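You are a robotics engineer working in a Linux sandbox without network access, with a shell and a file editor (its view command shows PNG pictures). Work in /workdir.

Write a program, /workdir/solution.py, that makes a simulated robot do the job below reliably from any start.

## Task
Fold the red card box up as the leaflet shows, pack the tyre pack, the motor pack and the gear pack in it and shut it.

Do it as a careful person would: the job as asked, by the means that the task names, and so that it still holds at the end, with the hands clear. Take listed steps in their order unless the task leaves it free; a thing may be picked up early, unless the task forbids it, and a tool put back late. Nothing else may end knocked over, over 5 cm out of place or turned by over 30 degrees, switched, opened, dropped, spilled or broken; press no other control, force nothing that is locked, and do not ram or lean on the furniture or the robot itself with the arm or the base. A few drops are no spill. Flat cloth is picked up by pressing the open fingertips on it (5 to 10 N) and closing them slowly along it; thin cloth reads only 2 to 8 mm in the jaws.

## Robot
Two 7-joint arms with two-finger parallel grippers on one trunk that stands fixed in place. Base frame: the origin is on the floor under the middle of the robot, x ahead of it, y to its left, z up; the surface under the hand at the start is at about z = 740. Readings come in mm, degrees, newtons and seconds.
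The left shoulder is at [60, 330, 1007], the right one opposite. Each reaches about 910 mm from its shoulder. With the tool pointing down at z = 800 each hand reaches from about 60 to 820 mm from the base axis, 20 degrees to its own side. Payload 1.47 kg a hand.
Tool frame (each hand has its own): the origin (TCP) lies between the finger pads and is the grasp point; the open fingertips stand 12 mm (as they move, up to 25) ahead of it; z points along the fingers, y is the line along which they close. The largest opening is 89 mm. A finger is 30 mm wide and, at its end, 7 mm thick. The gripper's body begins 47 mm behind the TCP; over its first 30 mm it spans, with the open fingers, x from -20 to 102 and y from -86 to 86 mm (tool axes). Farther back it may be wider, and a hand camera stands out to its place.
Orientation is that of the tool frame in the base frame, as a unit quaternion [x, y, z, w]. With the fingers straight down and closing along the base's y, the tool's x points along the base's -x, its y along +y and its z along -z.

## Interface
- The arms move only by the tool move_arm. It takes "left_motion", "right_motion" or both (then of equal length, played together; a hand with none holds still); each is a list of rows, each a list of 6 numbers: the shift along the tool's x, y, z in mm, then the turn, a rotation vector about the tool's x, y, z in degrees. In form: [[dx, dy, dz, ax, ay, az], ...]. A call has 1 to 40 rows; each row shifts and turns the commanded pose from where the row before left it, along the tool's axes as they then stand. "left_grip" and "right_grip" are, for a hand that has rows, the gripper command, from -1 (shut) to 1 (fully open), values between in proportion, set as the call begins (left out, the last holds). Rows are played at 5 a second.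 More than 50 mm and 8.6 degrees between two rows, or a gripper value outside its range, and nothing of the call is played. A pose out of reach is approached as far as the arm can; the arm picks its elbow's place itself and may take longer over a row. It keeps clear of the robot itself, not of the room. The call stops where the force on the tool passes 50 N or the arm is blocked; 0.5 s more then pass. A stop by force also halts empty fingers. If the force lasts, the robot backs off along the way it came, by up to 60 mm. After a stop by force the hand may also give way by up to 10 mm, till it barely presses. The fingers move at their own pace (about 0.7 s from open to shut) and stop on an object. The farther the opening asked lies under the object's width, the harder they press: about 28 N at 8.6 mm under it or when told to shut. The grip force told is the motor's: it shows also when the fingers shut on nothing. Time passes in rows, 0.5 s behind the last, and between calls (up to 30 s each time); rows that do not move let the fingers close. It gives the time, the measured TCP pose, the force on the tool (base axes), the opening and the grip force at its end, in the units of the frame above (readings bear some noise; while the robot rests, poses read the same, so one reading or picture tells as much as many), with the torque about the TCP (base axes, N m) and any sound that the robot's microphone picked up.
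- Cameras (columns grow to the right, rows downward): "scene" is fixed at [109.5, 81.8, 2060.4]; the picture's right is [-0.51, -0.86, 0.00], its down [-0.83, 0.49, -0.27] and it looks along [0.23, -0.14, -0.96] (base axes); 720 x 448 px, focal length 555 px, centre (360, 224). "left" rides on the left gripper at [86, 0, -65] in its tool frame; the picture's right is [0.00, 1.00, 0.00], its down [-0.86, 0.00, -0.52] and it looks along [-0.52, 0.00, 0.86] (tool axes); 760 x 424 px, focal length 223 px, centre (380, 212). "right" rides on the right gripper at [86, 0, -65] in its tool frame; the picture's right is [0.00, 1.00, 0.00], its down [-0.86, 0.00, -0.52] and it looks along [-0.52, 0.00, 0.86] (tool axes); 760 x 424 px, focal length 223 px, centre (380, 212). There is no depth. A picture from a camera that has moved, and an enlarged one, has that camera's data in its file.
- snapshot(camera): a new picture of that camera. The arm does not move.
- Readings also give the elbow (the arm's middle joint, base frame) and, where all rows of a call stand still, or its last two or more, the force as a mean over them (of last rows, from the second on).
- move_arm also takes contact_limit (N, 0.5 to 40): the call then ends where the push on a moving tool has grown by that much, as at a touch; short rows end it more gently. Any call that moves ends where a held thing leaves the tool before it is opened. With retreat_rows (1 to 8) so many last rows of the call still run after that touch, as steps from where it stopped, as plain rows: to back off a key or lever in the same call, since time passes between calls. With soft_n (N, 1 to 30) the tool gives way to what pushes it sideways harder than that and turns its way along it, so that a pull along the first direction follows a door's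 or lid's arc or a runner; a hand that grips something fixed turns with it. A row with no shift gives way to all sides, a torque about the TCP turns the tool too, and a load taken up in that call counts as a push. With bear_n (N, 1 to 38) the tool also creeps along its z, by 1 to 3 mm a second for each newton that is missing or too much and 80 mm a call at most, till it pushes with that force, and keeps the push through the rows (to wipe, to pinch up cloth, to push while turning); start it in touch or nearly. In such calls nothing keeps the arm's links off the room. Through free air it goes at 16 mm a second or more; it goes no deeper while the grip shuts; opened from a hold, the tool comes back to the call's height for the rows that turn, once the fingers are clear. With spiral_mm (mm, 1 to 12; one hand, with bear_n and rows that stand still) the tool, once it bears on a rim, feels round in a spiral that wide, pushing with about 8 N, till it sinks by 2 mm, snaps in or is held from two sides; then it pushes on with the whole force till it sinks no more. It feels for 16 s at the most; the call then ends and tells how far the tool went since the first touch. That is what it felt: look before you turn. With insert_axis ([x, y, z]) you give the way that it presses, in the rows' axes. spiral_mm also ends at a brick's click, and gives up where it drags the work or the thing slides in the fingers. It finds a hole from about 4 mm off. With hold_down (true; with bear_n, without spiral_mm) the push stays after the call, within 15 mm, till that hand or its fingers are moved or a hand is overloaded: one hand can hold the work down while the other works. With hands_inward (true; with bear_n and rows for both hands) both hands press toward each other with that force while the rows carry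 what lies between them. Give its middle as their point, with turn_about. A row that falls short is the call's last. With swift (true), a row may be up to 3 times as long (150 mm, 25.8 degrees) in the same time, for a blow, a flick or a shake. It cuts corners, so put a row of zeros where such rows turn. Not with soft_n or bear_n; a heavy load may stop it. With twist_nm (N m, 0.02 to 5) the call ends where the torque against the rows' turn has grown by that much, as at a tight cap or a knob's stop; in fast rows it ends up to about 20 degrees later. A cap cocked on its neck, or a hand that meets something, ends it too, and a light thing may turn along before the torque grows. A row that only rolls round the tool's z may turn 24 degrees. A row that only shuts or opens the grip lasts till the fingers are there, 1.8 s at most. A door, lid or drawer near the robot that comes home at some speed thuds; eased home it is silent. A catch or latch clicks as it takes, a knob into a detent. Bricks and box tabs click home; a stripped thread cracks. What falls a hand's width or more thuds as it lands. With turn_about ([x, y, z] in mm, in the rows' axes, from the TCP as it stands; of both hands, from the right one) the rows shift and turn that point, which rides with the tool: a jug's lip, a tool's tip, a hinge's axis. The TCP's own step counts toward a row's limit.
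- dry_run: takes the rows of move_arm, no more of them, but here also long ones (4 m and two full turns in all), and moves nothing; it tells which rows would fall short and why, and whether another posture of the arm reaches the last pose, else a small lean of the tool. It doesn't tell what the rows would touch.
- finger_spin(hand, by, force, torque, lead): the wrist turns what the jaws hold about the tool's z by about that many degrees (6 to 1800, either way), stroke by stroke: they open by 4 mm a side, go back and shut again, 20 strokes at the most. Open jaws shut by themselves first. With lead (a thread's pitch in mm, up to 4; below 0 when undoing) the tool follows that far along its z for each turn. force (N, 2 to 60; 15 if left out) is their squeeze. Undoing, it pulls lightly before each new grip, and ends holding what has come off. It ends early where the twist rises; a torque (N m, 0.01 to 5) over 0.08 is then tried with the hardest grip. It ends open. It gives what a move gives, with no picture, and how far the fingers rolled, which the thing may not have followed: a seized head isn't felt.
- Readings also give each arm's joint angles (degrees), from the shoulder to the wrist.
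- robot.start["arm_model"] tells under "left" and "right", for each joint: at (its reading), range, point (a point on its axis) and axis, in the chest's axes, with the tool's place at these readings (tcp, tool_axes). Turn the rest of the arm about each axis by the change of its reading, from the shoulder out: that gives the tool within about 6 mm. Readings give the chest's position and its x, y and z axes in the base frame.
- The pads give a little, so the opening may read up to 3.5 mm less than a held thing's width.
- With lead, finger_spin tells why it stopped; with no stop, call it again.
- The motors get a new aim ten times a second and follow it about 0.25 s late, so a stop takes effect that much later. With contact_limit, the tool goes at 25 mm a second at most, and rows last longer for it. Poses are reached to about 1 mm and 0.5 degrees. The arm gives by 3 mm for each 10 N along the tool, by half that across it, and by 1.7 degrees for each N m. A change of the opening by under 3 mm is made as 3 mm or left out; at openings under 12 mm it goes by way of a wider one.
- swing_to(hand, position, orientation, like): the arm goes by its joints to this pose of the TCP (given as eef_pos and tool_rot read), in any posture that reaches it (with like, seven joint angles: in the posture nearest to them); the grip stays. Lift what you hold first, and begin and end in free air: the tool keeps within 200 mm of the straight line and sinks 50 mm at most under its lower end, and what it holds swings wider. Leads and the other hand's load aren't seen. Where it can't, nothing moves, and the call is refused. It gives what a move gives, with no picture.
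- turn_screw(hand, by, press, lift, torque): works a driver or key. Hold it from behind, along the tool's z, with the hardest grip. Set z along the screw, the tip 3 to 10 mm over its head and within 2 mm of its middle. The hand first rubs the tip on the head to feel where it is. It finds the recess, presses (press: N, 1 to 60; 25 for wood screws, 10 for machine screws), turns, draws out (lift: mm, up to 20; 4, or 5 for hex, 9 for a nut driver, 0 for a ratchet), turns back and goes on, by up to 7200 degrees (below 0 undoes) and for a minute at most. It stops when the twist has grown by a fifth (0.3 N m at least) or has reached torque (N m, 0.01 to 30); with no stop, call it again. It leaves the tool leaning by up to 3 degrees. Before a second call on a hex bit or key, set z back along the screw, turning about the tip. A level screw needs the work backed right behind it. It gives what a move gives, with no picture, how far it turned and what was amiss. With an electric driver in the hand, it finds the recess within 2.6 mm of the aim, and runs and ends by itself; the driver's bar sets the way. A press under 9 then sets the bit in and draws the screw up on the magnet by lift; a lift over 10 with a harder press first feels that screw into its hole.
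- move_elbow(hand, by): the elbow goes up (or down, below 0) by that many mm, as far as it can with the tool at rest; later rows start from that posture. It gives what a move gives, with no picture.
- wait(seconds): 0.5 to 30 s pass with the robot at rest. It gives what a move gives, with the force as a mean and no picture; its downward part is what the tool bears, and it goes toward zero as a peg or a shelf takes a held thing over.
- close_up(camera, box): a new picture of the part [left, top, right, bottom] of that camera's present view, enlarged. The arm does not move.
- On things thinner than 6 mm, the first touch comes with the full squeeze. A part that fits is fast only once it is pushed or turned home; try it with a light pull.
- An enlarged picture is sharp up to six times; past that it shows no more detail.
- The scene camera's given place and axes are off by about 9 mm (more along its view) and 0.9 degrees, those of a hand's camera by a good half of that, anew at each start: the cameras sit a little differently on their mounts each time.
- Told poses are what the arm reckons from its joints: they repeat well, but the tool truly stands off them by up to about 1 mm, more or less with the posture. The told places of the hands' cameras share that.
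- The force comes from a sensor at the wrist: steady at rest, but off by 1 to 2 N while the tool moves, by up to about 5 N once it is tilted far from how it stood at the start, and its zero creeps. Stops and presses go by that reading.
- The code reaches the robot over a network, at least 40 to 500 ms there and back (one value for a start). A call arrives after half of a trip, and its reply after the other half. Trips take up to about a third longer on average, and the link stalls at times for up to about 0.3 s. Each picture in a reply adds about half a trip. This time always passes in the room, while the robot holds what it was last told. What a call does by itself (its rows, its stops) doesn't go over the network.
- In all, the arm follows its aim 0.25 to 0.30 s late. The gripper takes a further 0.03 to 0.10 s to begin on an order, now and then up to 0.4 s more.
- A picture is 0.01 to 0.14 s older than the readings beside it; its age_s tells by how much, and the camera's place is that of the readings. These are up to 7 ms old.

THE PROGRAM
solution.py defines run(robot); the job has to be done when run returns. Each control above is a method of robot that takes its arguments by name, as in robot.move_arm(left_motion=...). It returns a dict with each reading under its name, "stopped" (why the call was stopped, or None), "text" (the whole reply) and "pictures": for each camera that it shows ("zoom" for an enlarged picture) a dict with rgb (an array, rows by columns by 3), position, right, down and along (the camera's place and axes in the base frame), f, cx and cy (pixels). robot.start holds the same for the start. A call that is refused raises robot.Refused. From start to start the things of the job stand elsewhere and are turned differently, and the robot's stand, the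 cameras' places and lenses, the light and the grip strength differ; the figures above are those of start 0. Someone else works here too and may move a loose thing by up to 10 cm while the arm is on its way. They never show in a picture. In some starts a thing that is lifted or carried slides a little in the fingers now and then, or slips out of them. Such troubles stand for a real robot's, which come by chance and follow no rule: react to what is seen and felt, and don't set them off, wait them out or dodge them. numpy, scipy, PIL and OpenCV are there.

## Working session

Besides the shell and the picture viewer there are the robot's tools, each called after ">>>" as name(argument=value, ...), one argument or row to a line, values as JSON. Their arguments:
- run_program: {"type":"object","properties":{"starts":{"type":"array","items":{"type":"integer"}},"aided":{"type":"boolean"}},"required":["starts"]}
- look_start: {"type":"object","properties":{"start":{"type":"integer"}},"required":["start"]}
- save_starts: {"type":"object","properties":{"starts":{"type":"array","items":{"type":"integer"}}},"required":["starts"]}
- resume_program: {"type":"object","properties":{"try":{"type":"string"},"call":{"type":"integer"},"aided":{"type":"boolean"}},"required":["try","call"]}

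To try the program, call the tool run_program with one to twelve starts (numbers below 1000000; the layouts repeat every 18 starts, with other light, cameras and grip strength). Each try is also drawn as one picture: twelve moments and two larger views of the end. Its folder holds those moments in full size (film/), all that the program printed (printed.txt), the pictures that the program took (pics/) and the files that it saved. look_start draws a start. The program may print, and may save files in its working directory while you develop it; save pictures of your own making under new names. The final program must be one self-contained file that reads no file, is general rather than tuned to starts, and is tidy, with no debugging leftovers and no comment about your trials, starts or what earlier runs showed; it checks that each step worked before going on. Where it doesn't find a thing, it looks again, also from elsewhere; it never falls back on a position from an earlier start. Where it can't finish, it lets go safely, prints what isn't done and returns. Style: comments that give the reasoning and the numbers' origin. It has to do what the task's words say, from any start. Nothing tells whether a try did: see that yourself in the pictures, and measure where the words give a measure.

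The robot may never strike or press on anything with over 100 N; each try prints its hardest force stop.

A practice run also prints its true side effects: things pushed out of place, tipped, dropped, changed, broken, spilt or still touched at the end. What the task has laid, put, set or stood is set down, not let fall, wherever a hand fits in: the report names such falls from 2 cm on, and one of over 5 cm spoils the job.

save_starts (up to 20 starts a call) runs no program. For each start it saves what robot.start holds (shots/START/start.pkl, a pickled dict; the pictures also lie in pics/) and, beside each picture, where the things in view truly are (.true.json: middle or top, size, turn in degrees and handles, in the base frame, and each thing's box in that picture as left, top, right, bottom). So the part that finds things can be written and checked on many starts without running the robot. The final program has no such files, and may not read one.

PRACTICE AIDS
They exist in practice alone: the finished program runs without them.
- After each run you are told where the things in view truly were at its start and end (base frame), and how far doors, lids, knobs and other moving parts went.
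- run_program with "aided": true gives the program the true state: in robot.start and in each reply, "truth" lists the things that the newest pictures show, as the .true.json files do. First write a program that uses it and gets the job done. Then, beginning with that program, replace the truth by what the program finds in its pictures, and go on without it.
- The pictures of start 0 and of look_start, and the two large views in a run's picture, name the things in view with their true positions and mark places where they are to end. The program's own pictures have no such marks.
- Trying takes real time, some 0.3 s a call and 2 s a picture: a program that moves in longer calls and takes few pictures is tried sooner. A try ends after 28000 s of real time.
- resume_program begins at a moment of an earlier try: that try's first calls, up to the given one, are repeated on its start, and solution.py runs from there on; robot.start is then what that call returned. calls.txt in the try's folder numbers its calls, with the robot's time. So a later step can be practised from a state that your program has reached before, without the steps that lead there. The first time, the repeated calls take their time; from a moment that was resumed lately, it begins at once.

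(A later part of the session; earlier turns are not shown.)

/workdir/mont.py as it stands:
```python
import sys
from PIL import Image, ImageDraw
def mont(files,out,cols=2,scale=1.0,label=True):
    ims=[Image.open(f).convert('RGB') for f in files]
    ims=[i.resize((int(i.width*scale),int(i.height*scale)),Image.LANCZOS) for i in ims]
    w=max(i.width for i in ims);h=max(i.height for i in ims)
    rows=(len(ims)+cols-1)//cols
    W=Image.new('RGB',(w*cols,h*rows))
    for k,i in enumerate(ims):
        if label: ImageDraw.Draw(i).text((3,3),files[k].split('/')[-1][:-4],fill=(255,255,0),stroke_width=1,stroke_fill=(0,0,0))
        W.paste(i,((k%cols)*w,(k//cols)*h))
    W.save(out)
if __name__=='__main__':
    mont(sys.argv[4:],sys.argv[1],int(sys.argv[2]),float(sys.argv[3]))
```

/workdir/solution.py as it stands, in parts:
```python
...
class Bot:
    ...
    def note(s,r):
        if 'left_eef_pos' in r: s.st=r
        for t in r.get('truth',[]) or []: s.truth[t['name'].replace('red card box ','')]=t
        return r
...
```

```bash
cd /workdir/runs/004_start0; head -30 printed.txt | cut -c1-200; ls pics | tr '\n' ' '; cd pics; python3 /workdir/mont.py /workdir/pics/a.png 2 1 $(ls *_left.png | sed -n '3p;5p') *_zoom.png
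```

```text
 right t 3.8 [358.7, -270.0, 800.7] F [0.4, 0.0, 0.1] gap 0.0 
 right t 5.4 [360.9, -269.5, 799.5] F [0.2, 0.3, 0.3] gap 0.0 
time: 8.8
left_eef_pos: [400.1, 350.0, 1049.7]
left_tool_rot: [-0.002, 1.0, -0.001, 0.0]
left_ft_force: [-0.2, -0.1, 0.2]
left_wrist_torque: [0.03, -0.04, 0.0]
left_finger_gap: 88.8
left_gripper_force: 0.0
left_joint angles: [67.3, -48.8, -47.7, 126.4, -33.8, 90.9, -149.0]
left_elbow: [20.1, 527.2, 1226.1]
right_eef_pos: [359.9, -270.0, 764.3]
right_tool_rot: [0.0, 1.0, -0.004, -0.001]
right_ft_force: [-0.2, 0.7, 1.3]
right_wrist_torque: [-0.08, 0.01, 0.0]
right_finger_gap: 0.0
right_gripper_force: 22.5
right_joint angles: [84.4, -12.7, -79.8, 160.8, -32.0, 25.1, -145.6]
right_elbow: [106.1, -389.9, 1295.0]
right joints allow a turn about the tool's z of: [340.0, -50.0]
chest position: [-0.0, -0.0, 1006.9]
chest axes: [[1.0, 0.0, 0.0], [0.0, 1.0, 0.0], [0.0, 0.0, 1.0]]
stopped in row 14 (right hand): the force on the tool changed by as much as was asked; the commanded pose now lies on the row's line, as far along as the tool got
zero right t 10.2 [360.0, -270.0, 764.3] F [0.0, 0.5, 0.4] gap 0.0 
zero right t 11.6 [360.0, -270.0, 764.3] F [0.1, 0.7, 0.5] gap 0.0 
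zero right t 12.9 [360.0, -270.0, 764.3] F [0.1, 0.6, 0.4] gap 0.0 
1mm right t 14.5 [360.0, -270.0, 764.2] F [-2.4, -0.3, 5.5] gap 0.0 
1mm right t 16.0 [360.1, -269.9, 764.2] F [-5.5, -1.3, 12.0] gap 0.0 
1mm right t 17.6 [360.1, -269.9, 764.2] F [-8.7, -2.5, 18.5] gap 0.0 
1mm right t 19.1 [360.1, -269.9, 764.2] F [-12.3, -3.3, 25.5] gap 0.0 
000_left.json 000_left.png 000_right.json 000_right.png 000_scene.json 000_scene.png 108_left.json 108_left.png 109_left.json 109_left.png 111_zoom.json 111_zoom.png 114_left.json 114_left.png 115_left.json 115_left.png 116_zoom.json 116_zoom.png 
```

View /workdir/pics/a.png

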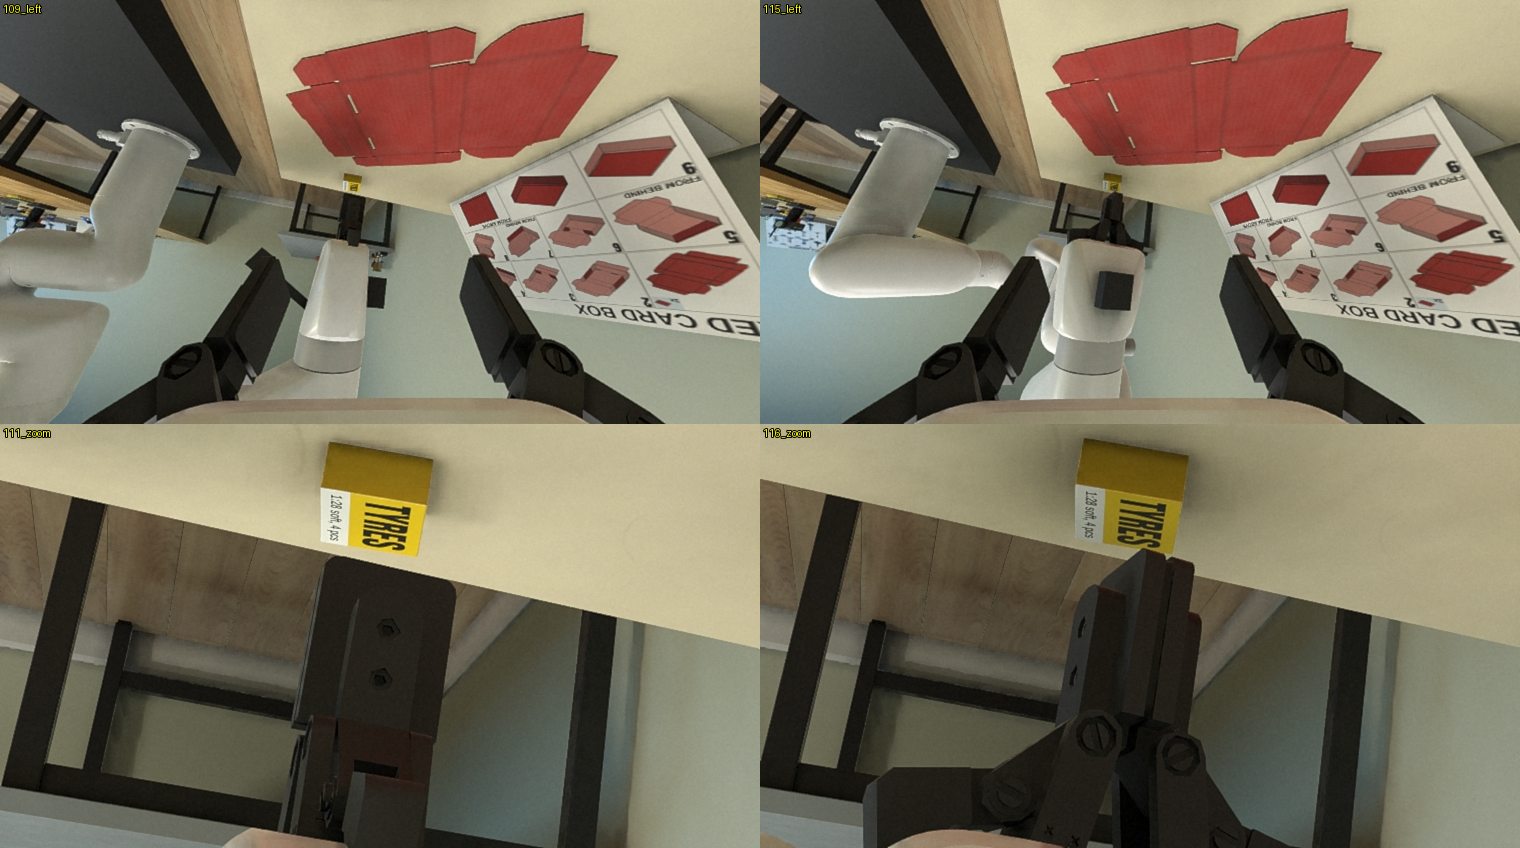

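```bash
cd /workdir/dev; cat > lib0.py <<'E'
import numpy as np, time, json
from scipy.spatial.transform import Rotation as Rot
np.set_printoptions(precision=2,suppress=True,linewidth=200)
A=lambda *a: np.array(a,float)
def rv(v): return Rot.from_rotvec(np.array(v,float),degrees=True)
def RX(a): return rv([a,0,0])
def RY(a): return rv([0,a,0])
def RZ(a): return rv([0,0,a])
sin=lambda a: np.sin(np.radians(a))
cos=lambda a: np.cos(np.radians(a))
DOWN=Rot.from_quat([0,1,0,0])
def tipz(gap): return np.sqrt(55**2-(gap/2-9)**2)-29.8
def gcmd(gap): return float(np.clip(gap/88.8*2-1,-1,1))
def interp(a,b,n):
    (p0,R0),(p1,R1)=a,b
    w=(R0.inv()*R1).as_rotvec()
    return [(p0+(p1-p0)*k/n,R0*Rot.from_rotvec(w*k/n)) for k in range(1,n+1)]
def nsteps(a,b,step,ang):
    return int(max(1,np.ceil(np.linalg.norm(b[0]-a[0])/step-1e-6),np.ceil(np.degrees((a[1].inv()*b[1]).magnitude())/ang-1e-6)))
def torows(a,poses):
    rows=[]
    for b in poses:
        rows.append([float(x) for x in np.r_[a[1].inv().apply(b[0]-a[0]),(a[1].inv()*b[1]).as_rotvec(degrees=True)]]); a=b
    return rows
class Bot:
    def __init__(s,robot):
        s.r=robot; s.st=robot.start; s.truth={}
        s.note(s.st)
        s.cmd={h:s.pose(h) for h in ('left','right')}
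        if 'red card box' in s.truth: s.boxtruth()
    def boxtruth(s):
        t=s.truth['red card box']; s.o=A(t['centre'][0],t['centre'][1],740); s.B=RZ(t['yaw'])
    def note(s,r):
        if 'left_eef_pos' in r: s.st=r
        for t in r.get('truth',[]) or []: s.truth[t['name'].replace('red card box ','')]=t
        return r
    def pose(s,h): return np.array(s.st[h+'_eef_pos'],float),Rot.from_quat(s.st[h+'_tool_rot'])
    def F(s,h): return np.array(s.st[h+'_ft_force'])
    def at(s,p,R,off=(0,0,0)):
        "pose that puts tool point off at box point p, with box-frame orientation R"
        R=s.B*R
        return s.o+s.B.apply(np.array(p,float))-R.apply(np.array(off,float)),R
    def inbox(s,h,off=(0,0,0)):
        p,R=s.pose(h); return s.B.inv().apply(p+R.apply(np.array(off,float))-s.o)
    def path(s,h,way,step,ang):
        if isinstance(way,tuple): way=[way]
        c=s.cmd[h]; poses=[]
        for b in way:
            b=(np.array(b[0],float),b[1]); poses+=interp(c,b,nsteps(c,b,step,ang)); c=b
        return poses
    def go(s,h,way,step=40,ang=7.5,grip=None,still=0,**kw):
        return s.go2({h:way},step,ang,{h:grip},still,**kw)
    def go2(s,ways,step=40,ang=7.5,grips={},still=0,**kw):
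        P={h:s.path(h,w,step,ang) for h,w in ways.items()}
        n=max(len(p) for p in P.values())+still
        for h in P: P[h]+=[P[h][-1]]*(n-len(P[h]))
        for i in range(0,n,40):
            k={}
            for h in P:
                k[h+'_motion']=torows(s.cmd[h],P[h][i:i+40]); s.cmd[h]=P[h][i:i+40][-1]
                if grips.get(h) is not None: k[h+'_grip']=gcmd(grips[h])
            r=s.note(s.r.move_arm(**k,**kw))
            tail=r['text'].split('chest axes')[-1].split('\n')[1:]
            if tail and 'changed by as much' not in tail[0]: print('  !!',tail)
            if r['stopped']:
                for h in P: s.cmd[h]=s.pose(h)
                break
        for h in P:
            e=np.linalg.norm(s.cmd[h][0]-s.pose(h)[0])
            if e>6: print('  !! off',h,e,s.st[h+'_joint angles'])
        return r
    def shift(s,h,d,**kw):
        return s.go(h,(s.cmd[h][0]+s.B.apply(np.array(d,float)),s.cmd[h][1]),**kw)
    def press(s,h,n=10,far=25):
        s.shift(h,[0,0,-far],step=3,contact_limit=3)
        s.shift(h,[0,0,-n/6.5],still=2)
    def show(s,h,tag='',off=(0,0,0)):
        print(tag,h,'t',s.st['time'],s.inbox(h,off),'F',s.B.inv().apply(s.F(h)),'gap',s.st[h+'_finger_gap'],(s.st['stopped'] or '')[:40])
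    def snap(s,c='scene',tag=''):
        r=s.r.snapshot(camera=c); s.note(r)
        print('  ',tag,{t['name'].replace('red card box ',''):t['now'] for t in r.get('truth',[]) if 'now' in t and abs(t['now'])>0},[ (t['centre'],t['yaw'],t['tilt']) for t in r.get('truth',[]) if t['name']=='red card box'])
        return r
# hand pointing down, camera toward the box's front, jaws along the box's x
D0=RZ(90)*DOWN
E
cat > e2.py <<'E'
def run(robot):
    b=Bot(robot)
    T0=(0,0,tipz(0))
    RL=RY(-30)*D0
    RR=RY(15)*D0
    G=70
    E=(0,-G/2,tipz(G))   # right-hand (outer) finger's inner tip edge
    b.go2({'left':[b.at([-50,0,120],RL,T0),b.at([-50,0,12],RL,T0)],'right':[b.at([135,0,100],RR,E),b.at([135,0,8],RR,E)]},grips={'left':0,'right':G},still=2)
    b.press('left',12); b.show('left','hold',T0)
    b.shift('right',[0,0,-15],step=2,contact_limit=2); b.show('right','table',E)
    b.shift('right',[0,0,0.4])
    b.shift('right',[-15,0,0],step=1,contact_limit=3,still=0); b.show('right','edge',E)
    p=b.inbox('right',E); L=p[0]-86.5-1.0
    for a in (0,5,10,15,20,30,40,50):
        b.go('right',b.at([86.5+L*cos(a),0,p[2]+L*sin(a)],RR,E),step=2,still=3); b.show('right','a%d'%a,E)
        if a in (10,30,50): b.snap()
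    b.show('left','hold',T0)
    b.snap('right')
    b.shift('right',[30,0,0],step=5,still=3); b.show('right','rel',E); b.snap()
    b.shift('right',[30,0,60])
    # push with shut fingers
    RR=RY(45)*D0
    b.go('right',[b.at([160,0,30],RR,T0),b.at([140,0,8],RR,T0)],grip=0,still=3);b.show('right','start',T0)
    for x,z in ((120,8),(110,12),(100,20),(95,25),(90,28),(110,28),(85,30),(80,30),(105,30),(75,30),(70,30),(100,30),(65,28),(60,25),(100,35)):
        b.go('right',b.at([x,0,z],RR,T0),step=3,still=3); b.show('right','push',T0); b.snap()
    b.note(robot.wait(seconds=20)); b.snap()
E
cat lib0.py e2.py > ../solution.py
```

```text
(no output)
```

>>> run_program(
  starts=[5],
  aided=true,
)

```text
start 5: the program ran to its end; ended at 117 s after 54 calls; force stops 0; side effects: post box is still touched; picture: runs/005_start5/film.png
truly, at the start (base frame, mm): red card box middle [422.0, 102.0, 741.0], turned -90.0 degrees; tyre pack middle [435.0, -186.0, 751.0], turned -72.0 degrees; red card box inside top [424.0, 102.0, 743.0], turned -90.0 degrees; motor pack middle [506.0, 319.0, 752.0], turned 82.0 degrees; gear pack middle [587.0, 300.0, 750.0], turned -127.0 degrees; red card box right side middle [421.0, -5.0, 741.0], turned to 0.0 degrees (shut 90.0, open 0.0); red card box right back ear middle [503.0, -5.0, 741.0], turned to 0.0 degrees (shut 90.0, open 0.0); red card box right front ear middle [337.0, -4.0, 741.0], turned to -0.0 degrees (shut 90.0, open 0.0); red card box right lid wing middle [583.0, 4.0, 741.0], turned to 0.0 degrees (shut 90.0, open 0.0); red card box back wall middle [504.0, 102.0, 741.0], turned to -0.0 degrees (shut 90.0, open 0.0); red card box front wall middle [340.0, 103.0, 741.0], turned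 to -0.0 degrees (shut 90.0, open 0.0); red card box lid middle [581.0, 101.0, 741.0], turned to -0.0 degrees (shut 90.0, open 0.0); scrap tray middle [520.0, 450.0, 751.0], turned -93.0 degrees; red card box wall top middle [316.0, 103.0, 741.0], turned to -0.0 degrees (shut 90.0, open 0.0); red thumb nut middle [540.0, 587.0, 791.0], turned -90.0 degrees; red card box inner wall middle [292.0, 103.0, 741.0], turned to -0.0 degrees (shut 90.0, open 0.0)
truly, at the end (base frame, mm): red card box middle [422.0, 104.0, 741.0], turned -91.0 degrees; tyre pack middle [435.0, -186.0, 751.0], turned -72.0 degrees; red card box inside top [424.0, 104.0, 743.0], turned -91.0 degrees; motor pack middle [506.0, 319.0, 752.0], turned 82.0 degrees; gear pack middle [587.0, 300.0, 750.0], turned -127.0 degrees; red card box right side middle [421.0, -3.0, 741.0], turned to -0.0 degrees (shut 90.0, open 0.0); red card box left side middle [424.0, 211.0, 742.0], turned to 0.0 degrees (shut 90.0, open 0.0); red card box right back ear middle [503.0, -4.0, 742.0], turned to 0.0 degrees (shut 90.0, open 0.0); red card box left back ear middle [505.0, 210.0, 742.0], turned to 0.0 degrees (shut 90.0, open 0.0); red card box left front ear middle [340.0, 212.0, 742.0], turned to -0.0 degrees (shut 90.0, open 0.0); red card box right front ear middle [337.0, -2.0, 742.0], turned to 0.0 degrees (shut 90.0, open 0.0); red card box front wall middle [340.0, 105.0, 741.0], turned to -0.0 degrees (shut 90.0, open 0.0); red card box back wall middle [505.0, 103.0, 741.0], turned to 0.0 degrees (shut 90.0, open 0.0); red card box wall top middle [316.0, 106.0, 741.0], turned to -0.0 degrees (shut 90.0, open 0.0); red card box inner wall middle [293.0, 106.0, 741.0], turned to -0.0 degrees (shut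 90.0, open 0.0); red card box left lid wing middle [586.0, 199.0, 742.0], turned to 0.0 degrees (shut 90.0, open 0.0)
truly, parts that move: red card box right side turns from 90 (shut) to 0 (open) degrees: 0 at the start, 0 to 0 on the way, -0 at the end; red card box right back ear turns from 90 (shut) to 0 (open) degrees: 0 at the start, 0 to 0.1 on the way, 0 at the end; red card box right front ear turns from 90 (shut) to 0 (open) degrees: -0 at the start, -0 to -0 on the way, 0 at the end; red card box right lid wing turns from 90 (shut) to 0 (open) degrees: 0 at the start, 0 to 0 on the way, -0 at the end; red card box back wall turns from 90 (shut) to 0 (open) degrees: -0 at the start, -0 to -0 on the way, 0 at the end; red card box front wall turns from 90 (shut) to 0 (open) degrees: -0 at the start, -0 to -0 on the way, -0 at the end; red card box lid turns from 90 (shut) to 0 (open) degrees: -0 at the start, -0 to -0 on the way, -0 at the end; red card box wall top turns from 90 (shut) to 0 (open) degrees: -0 at the start, -0 to -0 on the way, -0 at the end
 -91.0, 0)]
a40 right t 29.8 [114.06  -0.35  23.9 ] F [-0.1  0.2 -0.5] gap 70.0 
a50 right t 32.2 [109.96  -0.85  28.9 ] F [ 0.1 -0.1 -0.6] gap 70.0 
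    {} [([422.0, 104.0, 741.0], -91.0, 0)]
hold left t 32.2 [-49.91   0.4    5.4 ] F [-1.3  0.5  1.1] gap 0.0 
    {} [([422.0, 104.0, 741.0], -91.0, 0)]
rel right t 36.2 [139.36  -0.25  28.7 ] F [-0.4  0.3 -0.2] gap 70.0 
    {} [([422.0, 104.0, 741.0], -91.0, 0)]
start right t 42.5 [140.02  -0.91   6.39] F [-0.2 -0.1 -0.5] gap 0.0 
push right t 45.4 [121.02  -0.31   6.59] F [-0.1  0.4  0.1] gap 0.0 
    {'right back ear': 0.1} [([422.0, 104.0, 742.0], -91.0, 0)]
push right t 48.3 [110.32  -0.11  10.29] F [ 0.5 -0.  -0.8] gap 0.0 
    {'right back ear': 0.1} [([422.0, 104.0, 742.0], -91.0, 0)]
push right t 51.6 [100.72  -0.31  18.29] F [ 0.3  0.3 -0.7] gap 0.0 
    {'right back ear': 0.1} [([422.0, 104.0, 742.0], -91.0, 0)]
push right t 54.3 [95.52 -0.11 22.79] F [ 0.1  0.1 -0.1] gap 0.0 
    {'right back ear': 0.1} [([422.0, 104.0, 742.0], -91.0, 0)]
push right t 57.0 [90.62 -0.71 26.19] F [ 0.   0.3 -0.3] gap 0.0 
    {'right back ear': 0.1} [([422.0, 104.0, 742.0], -91.0, 0)]
push right t 60.7 [110.32  -0.91  26.49] F [-0.6  0.1 -0.4] gap 0.0 
    {'right back ear': 0.1} [([422.0, 104.0, 742.0], -91.0, 0)]
push right t 64.7 [85.32 -0.11 28.09] F [ 0.2  0.2 -0.6] gap 0.0 
    {'right back ear': 0.1} [([422.0, 104.0, 742.0], -91.0, 0)]
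push right t 67.2 [80.42 -0.71 27.99] F [ 0.1 -0.3 -0.6] gap 0.0 
    {'right back ear': 0.1} [([422.0, 104.0, 742.0], -91.0, 0)]
push right t 71.2 [105.82  -0.41  28.19] F [-0.2  0.3 -0.1] gap 0.0 
    {'right back ear': 0.1} [([422.0, 104.0, 742.0], -91.0, 0)]
push right t 75.3 [76.42 -0.11 28.09] F [-0.3  0.1 -0.5] gap 0.0 
    {'right back ear': 0.1} [([422.0, 104.0, 742.0], -91.0, 0)]
push right t 77.9 [70.92  0.09 28.29] F [-0.2  0.2 -0.5] gap 0.0 
    {'right back ear': 0.1} [([422.0, 104.0, 741.0], -91.0, 0)]
push right t 82.1 [100.62  -0.71  28.19] F [-0.3  0.4 -0.4] gap 0.0 
    {'right back ear': 0.1} [([422.0, 104.0, 741.0], -91.0, 0)]
push right t 86.7 [65.72 -0.31 25.59] F [-0.3  0.2 -0.1] gap 0.0 
    {'right back ear': 0.1} [([422.0, 104.0, 741.0], -91.0, 0)]
push right t 89.2 [61.02 -0.31 22.79] F [-0.1  0.3 -0.4] gap 0.0 
    {'right back ear': 0.1} [([422.0, 104.0, 741.0], -91.0, 0)]
push right t 94.1 [100.32  -0.61  32.89] F [-0.3  0.  -0.4] gap 0.0 
    {'right back ear': 0.1} [([422.0, 104.0, 741.0], -91.0, 0)]
    {} [([422.0, 104.0, 741.0], -91.0, 0)]
```

```bash
cd /workdir/runs/005_start5; head -16 printed.txt | cut -c1-200; ls pics | grep png | tr '\n' ' '; cd pics; python3 /workdir/mont.py /workdir/pics/a.png 2 1 $(ls *_scene.png | sed -n '3p;8p') 
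```

```text
hold left t 6.8 [-49.56   0.29   4.82] F [-1.4 -0.7  5.7] gap 0.0 
table right t 8.9 [135.76  -0.25   1.3 ] F [-0.1  0.1  0.2] gap 70.0 stopped in row 6 (right hand): the force
edge right t 14.0 [123.02   0.56   3.06] F [0.  0.8 1.9] gap 70.0 stopped in row 14 (right hand): the forc
a0 right t 15.8 [122.57   0.5    3.12] F [1.2 1.1 3.2] gap 70.4 
a5 right t 17.8 [122.56  -0.25   4.2 ] F [-0.3  0.2 -0.1] gap 70.0 
a10 right t 19.8 [121.76  -0.05   7.8 ] F [ 0.3  0.3 -0.5] gap 70.0 
    {} [([422.0, 104.0, 742.0], -91.0, 0)]
a15 right t 22.4 [121.56   0.25  10.8 ] F [-0.4  0.2 -0.3] gap 70.0 
a20 right t 24.4 [120.26  -0.55  14.1 ] F [ 0.   0.3 -0.4] gap 70.0 
a30 right t 26.8 [117.56  -0.05  19.4 ] F [ 0.2  0.1 -0.3] gap 70.0 
    {} [([422.0, 104.0, 742.0], -91.0, 0)]
a40 right t 29.8 [114.06  -0.35  23.9 ] F [-0.1  0.2 -0.5] gap 70.0 
a50 right t 32.2 [109.96  -0.85  28.9 ] F [ 0.1 -0.1 -0.6] gap 70.0 
    {} [([422.0, 104.0, 741.0], -91.0, 0)]
hold left t 32.2 [-49.91   0.4    5.4 ] F [-1.3  0.5  1.1] gap 0.0 
    {} [([422.0, 104.0, 741.0], -91.0, 0)]
000_left.png 000_right.png 000_scene.png 013_scene.png 018_scene.png 021_scene.png 022_right.png 024_scene.png 029_scene.png 031_scene.png 033_scene.png 035_scene.png 037_scene.png 039_scene.png 041_scene.png 043_scene.png 045_scene.png 047_scene.png 049_scene.png 051_scene.png 053_scene.png 055_scene.png 057_scene.png 060_scene.png 
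```

View /workdir/pics/a.png

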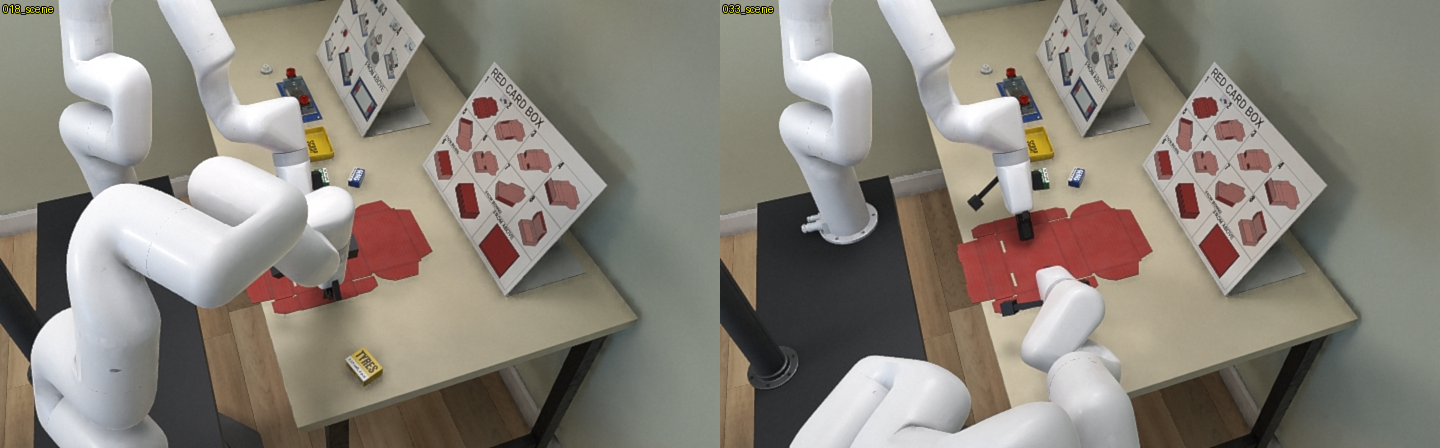

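```bash
cd /workdir/dev; python3 - <<'E'
s=open('lib0.py').read()
s=s.replace("""                for h in P: s.cmd[h]=s.pose(h)
                break""","""                for h in P:
                    m=s.pose(h)[0]; pts=[c0[h]]+P[h][i:i+40]; best=None
                    for a,b_ in zip(pts[:-1],pts[1:]):
                        d=b_[0]-a[0]; t=np.clip((m-a[0])@d/max(d@d,1e-9),0,1); e=np.linalg.norm(a[0]+t*d-m)
                        if best is None or e<best[0]: best=(e,a[0]+t*d,a[1]*Rot.from_rotvec(t*(a[1].inv()*b_[1]).as_rotvec()))
                    s.cmd[h]=best[1:] if best[0]<3 else s.pose(h)
                break""")
s=s.replace("""            k={}
            for h in P:""","""            k={}; c0=dict(s.cmd)
            for h in P:""")
s=s.replace("""    def show(s""","""    def hold(s,h,n=20):
        ax=s.cmd[h][1].inv().apply([0,0,-1])
        r=s.note(s.r.move_arm(**{h+'_motion':[[0]*6]*3},bear_n=n,hold_down=True,insert_axis=[float(x) for x in ax]))
        print('  hold:',r['text'].split('chest axes')[-1].split('\\n')[1:])
        s.cmd[h]=s.pose(h)
    def ang(s): return {k:t['now'] for k,t in s.truth.items() if 'now' in t and abs(t['now'])>0.4},s.truth['red card box']['centre'],s.truth['red card box']['yaw'],s.truth['red card box']['tilt']
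    def show(s""")
s=s.replace("(s.st['stopped'] or '')[:40])","(s.st['stopped'] or '')[:20],*(s.ang() if s.truth else ()))")
open('lib0.py','w').write(s)
E
cat > e2.py <<'E'
def run(robot):
    b=Bot(robot)
    T0=(0,0,tipz(0))
    RL=RY(-30)*D0
    b.go2({'left':[b.at([-50,0,120],RL,T0),b.at([-50,0,9],RL,T0)],'right':b.at([135,0,100],D0,T0)},grips={'left':0},still=2)
    b.hold('left',20); b.show('left','hold',T0)
    for name,G,RR,E in (('open3',70,RY(4)*D0,(0,-35,tipz(70))),('narrow',0,RZ(90)*D0,(-15,0,tipz(0))),('flat',0,D0,(0,4,tipz(0)))):
        print(name); b.snap(); b.boxtruth()
        b.go('right',[b.at([133,0,60],RR,E),b.at([133,0,5],RR,E)],grip=G,still=2)
        b.shift('right',[0,0,-15],step=2,contact_limit=2); b.show('right','table',E)
        z0=b.inbox('right',E)[2]
        for x in (130,128,127,126,125):
            b.go('right',b.at([x,0,z0],RR,E),step=2,still=2); b.show('right','x%d'%x,E)
            if abs(b.B.inv().apply(b.F('right'))[0])>4: break
        L=x-86.5
        for a in (2,5,10,15,20,30,45):
            b.go('right',b.at([86.5+L*cos(a),0,z0+L*sin(a)],RR,E),step=2,still=2); b.show('right','a%d'%a,E)
        b.snap()
        b.show('left','hold',T0)
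        b.shift('right',[40,0,0],step=5,still=3); b.show('right','rel',E)
        b.shift('right',[0,0,60])
        if b.truth['right side']['now']>5: break
E
cat lib0.py e2.py > ../solution.py
```

```text
(no output)
```

>>> run_program(
  starts=[5],
  aided=true,
)

```text
start 5: the program ran to its end; ended at 115 s after 56 calls; force stops 0; side effects: post box is still touched; picture: runs/006_start5/film.png
truly, at the start (base frame, mm): red card box middle [422.0, 102.0, 741.0], turned -90.0 degrees; tyre pack middle [435.0, -186.0, 751.0], turned -72.0 degrees; red card box inside top [424.0, 102.0, 743.0], turned -90.0 degrees; motor pack middle [506.0, 319.0, 752.0], turned 82.0 degrees; gear pack middle [587.0, 300.0, 750.0], turned -127.0 degrees; red card box right side middle [421.0, -5.0, 741.0], turned to 0.0 degrees (shut 90.0, open 0.0); red card box right back ear middle [503.0, -5.0, 741.0], turned to 0.0 degrees (shut 90.0, open 0.0); red card box right front ear middle [337.0, -4.0, 741.0], turned to -0.0 degrees (shut 90.0, open 0.0); red card box right lid wing middle [583.0, 4.0, 741.0], turned to 0.0 degrees (shut 90.0, open 0.0); red card box back wall middle [504.0, 102.0, 741.0], turned to -0.0 degrees (shut 90.0, open 0.0); red card box front wall middle [340.0, 103.0, 741.0], turned to -0.0 degrees (shut 90.0, open 0.0); red card box lid middle [581.0, 101.0, 741.0], turned to -0.0 degrees (shut 90.0, open 0.0); scrap tray middle [520.0, 450.0, 751.0], turned -93.0 degrees; red card box wall top middle [316.0, 103.0, 741.0], turned to -0.0 degrees (shut 90.0, open 0.0); red thumb nut middle [540.0, 587.0, 791.0], turned -90.0 degrees; red card box inner wall middle [292.0, 103.0, 741.0], turned to -0.0 degrees (shut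 90.0, open 0.0)
truly, at the end (base frame, mm): red card box middle [424.0, 102.0, 741.0], turned -90.0 degrees; tyre pack middle [435.0, -186.0, 751.0], turned -72.0 degrees; red card box inside top [425.0, 102.0, 743.0], turned -90.0 degrees; motor pack middle [506.0, 319.0, 752.0], turned 82.0 degrees; gear pack middle [587.0, 300.0, 750.0], turned -127.0 degrees; red card box left side middle [425.0, 209.0, 742.0], turned to 0.1 degrees (shut 90.0, open 0.0); red card box left back ear middle [506.0, 208.0, 742.0], turned to 0.1 degrees (shut 90.0, open 0.0); red card box left front ear middle [341.0, 209.0, 742.0], turned to 0.0 degrees (shut 90.0, open 0.0); red card box back wall middle [506.0, 101.0, 741.0], turned to 0.1 degrees (shut 90.0, open 0.0); red card box front wall middle [341.0, 102.0, 742.0], turned to 0.0 degrees (shut 90.0, open 0.0); red card box wall top middle [318.0, 103.0, 742.0], turned to -0.0 degrees (shut 90.0, open 0.0); red card box inner wall middle [294.0, 103.0, 742.0], turned to -0.0 degrees (shut 90.0, open 0.0); red card box left lid wing middle [586.0, 198.0, 742.0], turned to 0.0 degrees (shut 90.0, open 0.0); red card box right side middle [423.0, -5.0, 742.0], turned to 0.3 degrees (shut 90.0, open 0.0); red card box lid middle [583.0, 101.0, 742.0], turned to -0.1 degrees (shut 90.0, open 0.0); red card box right back ear middle [504.0, -6.0, 742.0], turned to 0.0 degrees (shut 90.0, open 0.0)
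truly, parts that move: red card box right side turns from 90 (shut) to 0 (open) degrees: 0 at the start, 0 to 4.2 on the way, 0.3 at the end; red card box right back ear turns from 90 (shut) to 0 (open) degrees: 0 at the start, 0 to 0 on the way, 0 at the end; red card box right front ear turns from 90 (shut) to 0 (open) degrees: -0 at the start, -0 to -0 on the way, -0 at the end; red card box right lid wing turns from 90 (shut) to 0 (open) degrees: 0 at the start, 0 to 0 on the way, -0 at the end; red card box back wall turns from 90 (shut) to 0 (open) degrees: -0 at the start, -0 to 0.1 on the way, 0.1 at the end; red card box front wall turns from 90 (shut) to 0 (open) degrees: -0 at the start, -0 to -0 on the way, 0 at the end; red card box lid turns from 90 (shut) to 0 (open) degrees: -0 at the start, -0.1 to -0 on the way, -0.1 at the end; red card box wall top turns from 90 (shut) to 0 (open) degrees: -0 at the start, -0 to -0 on the way, -0 at the end
01604962029123 [-30.5, 88.3, 105.4, 117.6, -80.8, 102.5, -85.1]
x128 right t 91.7 [126.72   1.87 106.36] F [0.3 0.5 0. ] gap 0.0  {} [424.0, 102.0, 741.0] -90.0 0
  !! off right 59.0134231576569 [-30.4, 88.2, 105.3, 117.5, -80.8, 102.5, -85.0]
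x127 right t 93.2 [126.22   2.07 106.36] F [ 0.5  0.1 -0.2] gap 0.0  {} [424.0, 102.0, 741.0] -90.0 0
  !! off right 59.10922997735082 [-30.2, 88.1, 105.3, 117.3, -80.8, 102.4, -85.0]
x126 right t 95.0 [125.12   1.87 106.46] F [ 0.8  0.2 -0.3] gap 0.0  {} [424.0, 102.0, 741.0] -90.0 0
  !! off right 58.2099516143015 [-30.1, 88.2, 105.2, 117.3, -80.9, 102.3, -85.0]
x125 right t 96.5 [124.72   2.07 105.56] F [ 0.2  0.2 -0.1] gap 0.0  {} [424.0, 102.0, 741.0] -90.0 0
  !! off right 58.385344964237596 [-30.0, 88.0, 105.3, 117.0, -80.7, 102.4, -85.0]
a2 right t 98.0 [123.82   2.32 107.06] F [ 0.2  0.3 -0.3] gap 0.0  {} [424.0, 102.0, 741.0] -90.0 0
  !! off right 58.75617230651499 [-29.9, 87.8, 105.5, 117.0, -80.4, 102.5, -84.9]
a5 right t 99.8 [123.82   1.82 109.46] F [ 0.2 -0.  -0.3] gap 0.0  {} [424.0, 102.0, 741.0] -90.0 0
  !! off right 58.75002129083644 [-29.8, 87.5, 105.8, 116.6, -80.1, 102.7, -85.0]
a10 right t 101.5 [123.52   2.62 112.76] F [ 0.3  0.5 -0.3] gap 0.0  {} [424.0, 102.0, 741.0] -90.0 0
  !! off right 59.07164027551885 [-29.5, 87.1, 106.1, 116.3, -79.7, 102.8, -85.0]
a15 right t 103.3 [122.32   2.42 116.36] F [ 0.2  0.3 -0.7] gap 0.0  {} [424.0, 102.0, 741.0] -90.0 0
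  !! off right 58.459413817104156 [-29.3, 86.8, 106.3, 116.0, -79.4, 103.0, -85.0]
a20 right t 105.0 [121.62   2.32 118.96] F [-0.1  0.  -0.3] gap 0.0  {} [424.0, 102.0, 741.0] -90.0 0
  !! off right 58.591658517299464 [-28.6, 86.1, 106.8, 115.1, -78.8, 103.2, -85.0]
a30 right t 107.2 [119.12   2.82 125.16] F [ 0.1  0.1 -0.1] gap 0.0  {} [424.0, 102.0, 741.0] -90.0 0
  !! off right 58.54388481940824 [-27.0, 86.0, 107.8, 113.6, -78.6, 104.3, -84.7]
a45 right t 109.8 [112.82   3.32 133.06] F [-0.1  0.1 -0.4] gap 0.0  {} [424.0, 102.0, 741.0] -90.0 0
    {'left side': 0.1, 'left back ear': 0.1, 'back wall': 0.1, 'right side': 0.3, 'lid': -0.1} [([424.0, 102.0, 741.0], -90.0, 0)]
hold left t 109.8 [-49.37   1.81   3.38] F [-1.7 -2.2 20.6] gap 0.0  {} [424.0, 102.0, 741.0] -90.0 0
  !! off right 57.988959714896424 [-34.3, 87.7, 109.3, 119.6, -77.7, 105.3, -86.0]
rel right t 113.6 [152.52  -1.03 132.56] F [-0.2  0.5  0. ] gap 0.0  {} [424.0, 102.0, 741.0] -90.0 0
  !! off right 58.17130615983277 [-32.0, 82.8, 115.4, 114.2, -71.8, 109.4, -86.4]
```

```bash
cd /workdir/runs/006_start5; head -48 printed.txt | cut -c1-260 | grep -v '!! off'; cd pics; python3 /workdir/mont.py /workdir/pics/a.png 2 .8 $(ls *_scene.png | sed -n '3p;5p') 
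```

```text
  hold: []
hold left t 4.9 [-50.07   0.43   3.38] F [-3.7 -6.3 23.2] gap 0.0  {} [422.0, 102.0, 741.0] -90.0 0
open3
    {'left side': 0.1, 'left back ear': 0.1, 'back wall': 0.1} [([422.0, 102.0, 741.0], -90.0, 0)]
table right t 9.7 [133.31  -0.33   0.33] F [-0.2  0.1 -0.2] gap 70.0 stopped in row 4 (ri {} [422.0, 102.0, 741.0] -90.0 0
x130 right t 11.4 [130.17   0.31   0.36] F [-0.2  0.2 -0.1] gap 70.0  {} [422.0, 102.0, 741.0] -90.0 0
x128 right t 13.1 [128.07  -0.19   0.56] F [0.  0.3 0. ] gap 70.0  {} [422.0, 102.0, 741.0] -90.0 0
x127 right t 14.6 [127.31   0.07   0.23] F [0.5 0.5 1.1] gap 70.0  {} [422.0, 102.0, 741.0] -90.0 0
x126 right t 16.3 [126.71  -0.03   0.13] F [1.1 0.3 0.1] gap 70.0  {} [422.0, 102.0, 741.0] -90.0 0
x125 right t 17.9 [126.35   0.13   0.1 ] F [ 3.2 -0.4  0.1] gap 70.4  {} [423.0, 102.0, 741.0] -90.0 0
a2 right t 19.5 [126.41   0.2    0.63] F [ 2.7  0.1 -0.7] gap 70.4  {'right side': 0.8} [423.0, 102.0, 741.0] -90.0 0
a5 right t 21.3 [126.31   0.3    3.23] F [ 2.8  0.4 -1.8] gap 70.4  {'right side': 4.2} [423.0, 102.0, 741.0] -90.0 0
a10 right t 23.1 [124.27   0.71   6.96] F [ 0.2  0.1 -0.4] gap 70.0  {} [423.0, 102.0, 741.0] -90.0 0
a15 right t 24.9 [123.37   0.21   9.46] F [-0.3  0.4  0. ] gap 70.0  {} [423.0, 102.0, 741.0] -90.0 0
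a20 right t 26.7 [122.47   0.41  13.06] F [ 0.2 -0.1 -0.3] gap 70.0  {} [423.0, 102.0, 741.0] -90.0 0
a30 right t 28.8 [119.97   0.01  19.06] F [0.  0.2 0.1] gap 70.0  {} [423.0, 102.0, 741.0] -90.0 0
a45 right t 31.4 [113.87   0.11  28.06] F [-0.3  0.1 -0.4] gap 70.0  {} [423.0, 102.0, 741.0] -90.0 0
    {'left side': 0.1, 'right side': 0.3, 'left back ear': 0.1, 'back wall': 0.1} [([423.0, 102.0, 741.0], -90.0, 0)]
hold left t 31.4 [-49.77   1.55   3.58] F [-2.3 -3.5 19.5] gap 0.0  {} [423.0, 102.0, 741.0] -90.0 0
rel right t 35.2 [154.27  -0.09  27.26] F [ 0.   0.4 -0.6] gap 70.0  {} [423.0, 102.0, 741.0] -90.0 0
narrow
    {'left side': 0.1, 'left back ear': 0.1, 'back wall': 0.1, 'right side': 0.3} [([423.0, 102.0, 741.0], -90.0, 0)]
table right t 43.5 [131.26   0.4   46.56] F [ 0.3  0.2 -0.2] gap 0.0  {} [423.0, 102.0, 741.0] -90.0 0
x130 right t 50.6 [128.83   1.37 104.78] F [-0.2  0.  -0.3] gap 0.0  {} [423.0, 102.0, 741.0] -90.0 0
x128 right t 52.2 [127.13   1.77 103.98] F [ 0.   0.2 -0.2] gap 0.0  {} [423.0, 102.0, 741.0] -90.0 0
x127 right t 53.7 [126.13   1.67 104.08] F [-0.1  0.2  0.1] gap 0.0  {} [423.0, 102.0, 741.0] -90.0 0
x126 right t 55.3 [124.43   2.37 104.48] F [ 0.3  0.3 -0.6] gap 0.0  {} [423.0, 102.0, 741.0] -90.0 0
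x125 right t 56.8 [123.63   2.47 104.78] F [ 0.1  0.2 -0.4] gap 0.0  {} [423.0, 102.0, 741.0] -90.0 0
a2 right t 58.4 [123.83   2.07 105.78] F [ 0.2  0.2 -0.3] gap 0.0  {} [423.0, 102.0, 741.0] -90.0 0
a5 right t 60.1 [123.23   2.87 108.08] F [ 0.   0.  -0.3] gap 0.0  {} [423.0, 102.0, 741.0] -90.0 0
a10 right t 62.0 [123.63   1.97 110.48] F [ 0.1  0.1 -0.3] gap 0.0  {} [423.0, 102.0, 741.0] -90.0 0
a15 right t 63.7 [122.53   1.87 113.88] F [-0.1 -0.1 -0.1] gap 0.0  {} [423.0, 102.0, 741.0] -90.0 0
a20 right t 65.5 [121.53   2.47 117.28] F [ 0.3 -0.  -0.6] gap 0.0  {} [423.0, 102.0, 741.0] -90.0 0
a30 right t 67.7 [118.16   2.9  123.26] F [-0.3 -0.1  0. ] gap 0.0  {} [423.0, 102.0, 741.0] -90.0 0
```

View /workdir/pics/a.png

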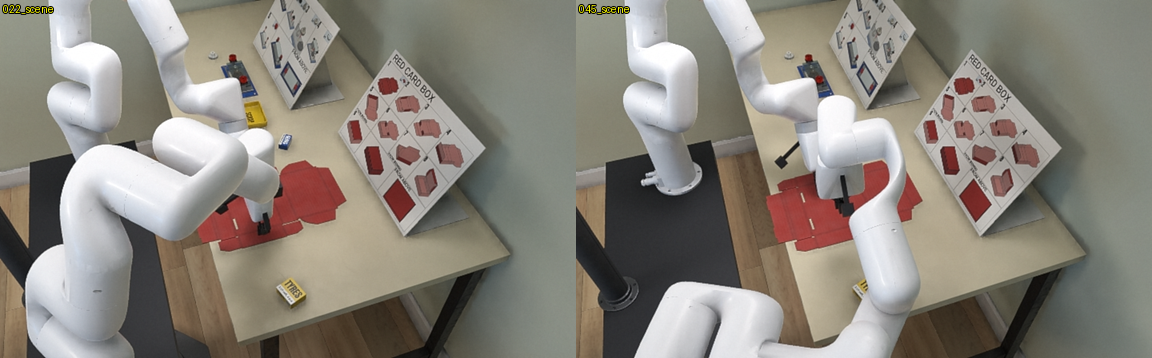

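```bash
cd /workdir/dev; cat > e2.py <<'E'
def run(robot):
    b=Bot(robot)
    T0=(0,0,tipz(0))
    RL=RY(-30)*D0
    b.go2({'left':[b.at([-50,0,120],RL,T0),b.at([-50,0,9],RL,T0)],'right':b.at([135,0,100],D0,T0)},grips={'left':0},still=2)
    b.hold('left',25); b.show('left','hold',T0)
    G,RR,E=70,RY(4)*D0,(0,-35,tipz(70))
    for pre in (5,7):
        b.boxtruth()
        b.go('right',[b.at([133,0,60],RR,E),b.at([133,0,5],RR,E)],grip=G,still=2)
        b.shift('right',[0,0,-15],step=2,contact_limit=2); b.show('right','table',E)
        z0=b.inbox('right',E)[2]
        x=127.5-pre
        b.go('right',b.at([x,0,z0],RR,E),step=2,still=2); b.show('right','x%d'%x,E)
        L=41
        for a in (3,6,10,15,20,30,40,50):
            b.go('right',b.at([86.5+L*cos(a)-pre,0,z0+L*sin(a)],RR,E),step=2,still=2); b.show('right','a%d'%a,E)
        b.show('left','hold',T0)
        b.shift('right',[30,0,0],step=5,still=3); b.show('right','rel',E)
        b.shift('right',[10,0,60])
        if b.truth['right side']['now']>5: break
    RR=RY(45)*D0
    b.go('right',[b.at([160,0,30],RR,T0),b.at([140,0,6],RR,T0)],grip=0,still=3);b.show('right','start',T0)
    for x,z in ((120,6),(110,12),(100,20),(95,25),(90,28),(110,28),(85,30),(80,30),(105,30),(75,30),(70,30),(100,30),(65,28),(60,25),(100,35)):
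        b.go('right',b.at([x,0,z],RR,T0),step=3,still=3); b.show('right','push',T0)
    b.note(robot.wait(seconds=20)); b.snap()
E
cat lib0.py e2.py > ../solution.py
```

```text
(no output)
```

>>> run_program(
  starts=[5],
  aided=true,
)

```text
start 5: the program ran to its end; ended at 127 s after 46 calls; force stops 0; side effects: post box is still touched; picture: runs/007_start5/film.png
truly, at the start (base frame, mm): red card box middle [422.0, 102.0, 741.0], turned -90.0 degrees; tyre pack middle [435.0, -186.0, 751.0], turned -72.0 degrees; red card box inside top [424.0, 102.0, 743.0], turned -90.0 degrees; motor pack middle [506.0, 319.0, 752.0], turned 82.0 degrees; gear pack middle [587.0, 300.0, 750.0], turned -127.0 degrees; red card box right side middle [421.0, -5.0, 741.0], turned to 0.0 degrees (shut 90.0, open 0.0); red card box right back ear middle [503.0, -5.0, 741.0], turned to 0.0 degrees (shut 90.0, open 0.0); red card box right front ear middle [337.0, -4.0, 741.0], turned to -0.0 degrees (shut 90.0, open 0.0); red card box right lid wing middle [583.0, 4.0, 741.0], turned to 0.0 degrees (shut 90.0, open 0.0); red card box back wall middle [504.0, 102.0, 741.0], turned to -0.0 degrees (shut 90.0, open 0.0); red card box front wall middle [340.0, 103.0, 741.0], turned to -0.0 degrees (shut 90.0, open 0.0); red card box lid middle [581.0, 101.0, 741.0], turned to -0.0 degrees (shut 90.0, open 0.0); scrap tray middle [520.0, 450.0, 751.0], turned -93.0 degrees; red card box wall top middle [316.0, 103.0, 741.0], turned to -0.0 degrees (shut 90.0, open 0.0); red thumb nut middle [540.0, 587.0, 791.0], turned -90.0 degrees; red card box inner wall middle [292.0, 103.0, 741.0], turned to -0.0 degrees (shut 90.0, open 0.0)
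truly, at the end (base frame, mm): red card box middle [426.0, 104.0, 741.0], turned -90.0 degrees; tyre pack middle [435.0, -186.0, 751.0], turned -72.0 degrees; red card box inside top [428.0, 104.0, 743.0], turned -90.0 degrees; motor pack middle [506.0, 319.0, 752.0], turned 82.0 degrees; gear pack middle [587.0, 300.0, 750.0], turned -127.0 degrees; red card box right side middle [426.0, 12.0, 761.0], turned to 75.0 degrees (shut 90.0, open 0.0); red card box left side middle [426.0, 211.0, 742.0], turned to 0.2 degrees (shut 90.0, open 0.0); red card box right front ear middle [342.0, 12.0, 761.0], turned to -0.6 degrees (shut 90.0, open 0.0); red card box right back ear middle [508.0, 12.0, 761.0], turned to -0.6 degrees (shut 90.0, open 0.0); red card box left back ear middle [508.0, 210.0, 742.0], turned to 0.1 degrees (shut 90.0, open 0.0); red card box left front ear middle [342.0, 211.0, 742.0], turned to 0.0 degrees (shut 90.0, open 0.0); red card box back wall middle [509.0, 104.0, 741.0], turned to 0.1 degrees (shut 90.0, open 0.0); red card box front wall middle [344.0, 104.0, 742.0], turned to 0.0 degrees (shut 90.0, open 0.0); red card box wall top middle [320.0, 104.0, 742.0], turned to -0.0 degrees (shut 90.0, open 0.0); red card box inner wall middle [297.0, 104.0, 742.0], turned to -0.0 degrees (shut 90.0, open 0.0); red card box left lid wing middle [588.0, 200.0, 742.0], turned to 0.0 degrees (shut 90.0, open 0.0)
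truly, parts that move: red card box right side turns from 90 (shut) to 0 (open) degrees: 0 at the start, 0 to 134.5 on the way, 75 at the end; red card box right back ear turns from 90 (shut) to 0 (open) degrees: 0 at the start, -0.6 to 0.1 on the way, -0.6 at the end; red card box right front ear turns from 90 (shut) to 0 (open) degrees: -0 at the start, -0.6 to -0 on the way, -0.6 at the end; red card box right lid wing turns from 90 (shut) to 0 (open) degrees: 0 at the start, 0 to 0 on the way, -0 at the end; red card box back wall turns from 90 (shut) to 0 (open) degrees: -0 at the start, -0 to 0.1 on the way, 0.1 at the end; red card box front wall turns from 90 (shut) to 0 (open) degrees: -0 at the start, -0 to -0 on the way, 0 at the end; red card box lid turns from 90 (shut) to 0 (open) degrees: -0 at the start, -0 to -0 on the way, -0 at the end; red card box wall top turns from 90 (shut) to 0 (open) degrees: -0 at the start, -0 to -0 on the way, -0 at the end
02.0, 741.0] -90.0 0
rel right t 56.7 [136.51   0.5   31.83] F [-0.   0.1 -0.3] gap 70.0  {'right side': 17.1} [424.0, 102.0, 741.0] -90.0 0
start right t 62.2 [140.61   0.48   6.41] F [ 0.1  0.2 -0.8] gap 0.0  {'right side': 17.1} [424.0, 102.0, 741.0] -90.0 0
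push right t 65.2 [124.08   0.93   6.24] F [ 6.62 -0.88  1.  ] gap 0.0  {'right side': 21.6} [424.0, 102.0, 741.0] -90.0 0
  !! off right 8.34180393474218 [-46.8, 58.4, 59.5, 141.1, -52.8, 3.1, -130.0]
push right t 67.5 [117.5    3.25  14.08] F [15.42 -1.13  7.3 ] gap 0.0  {'right side': 35.4} [426.0, 104.0, 741.0] -90.0 0
  !! off right 7.810833366925112 [-45.5, 57.5, 60.9, 140.7, -52.1, 2.9, -128.5]
push right t 70.1 [104.92   3.24  25.26] F [13.34 -1.97 11.7 ] gap 0.0  {'right side': 59.7} [426.0, 104.0, 741.0] -90.0 0
push right t 72.3 [97.92  3.08 28.16] F [6.59 0.92 6.5 ] gap 0.0  {'right side': 72.8} [426.0, 104.0, 741.0] -90.0 0
push right t 74.2 [92.47  2.55 28.81] F [3.87 1.97 1.7 ] gap 0.0  {'right side': 82.6} [426.0, 104.0, 741.0] -90.0 0
push right t 77.2 [110.3    0.66  28.61] F [ 0.5   0.01 -1.1 ] gap 0.0  {'right side': 56.9} [426.0, 104.0, 741.0] -90.0 0
push right t 80.6 [86.93  0.91 30.28] F [3.19 0.56 0.  ] gap 0.0  {'right side': 92.8} [426.0, 104.0, 741.0] -90.0 0
push right t 82.5 [82.13  1.03 29.78] F [ 3.1   0.25 -0.7 ] gap 0.0  {'right side': 101.1} [426.0, 104.0, 741.0] -90.0 0
push right t 85.9 [105.9    0.68  30.61] F [ 0.2  0.1 -0.5] gap 0.0  {'right side': 63.8} [426.0, 104.0, 741.0] -90.0 0
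push right t 89.4 [78.27  0.55 29.05] F [ 3.5  -0.04 -0.8 ] gap 0.0  {'right side': 108.2} [426.0, 104.0, 741.0] -90.0 0
push right t 91.3 [72.73  0.62 29.38] F [ 3.    0.05 -0.8 ] gap 0.0  {'right side': 116.6} [426.0, 104.0, 741.0] -90.0 0
push right t 94.9 [100.5    0.8   30.01] F [ 0.  -0.1 -0.4] gap 0.0  {'right side': 71.0} [426.0, 104.0, 741.0] -90.0 0
push right t 98.9 [66.73  0.7  27.48] F [ 2.81 -0.45 -0.3 ] gap 0.0  {'right side': 126.9} [426.0, 104.0, 741.0] -90.0 0
push right t 100.9 [62.59  0.92 25.51] F [ 3.3  -0.04  1.6 ] gap 0.0  {'right side': 134.5, 'right back ear': -0.6, 'right front ear': -0.6} [426.0, 104.0, 741.0] -90.0 0
push right t 105.2 [100.72  -0.09  34.41] F [-0.41  0.39 -0.1 ] gap 0.0  {'right side': 75.1, 'right back ear': -0.6, 'right front ear': -0.6} [426.0, 104.0, 741.0] -90.0 0
    {'right side': 75.0, 'left side': 0.2, 'right front ear': -0.6, 'right back ear': -0.6, 'left back ear': 0.1, 'back wall': 0.1} [([426.0, 104.0, 741.0], -90.0, 0)]
```

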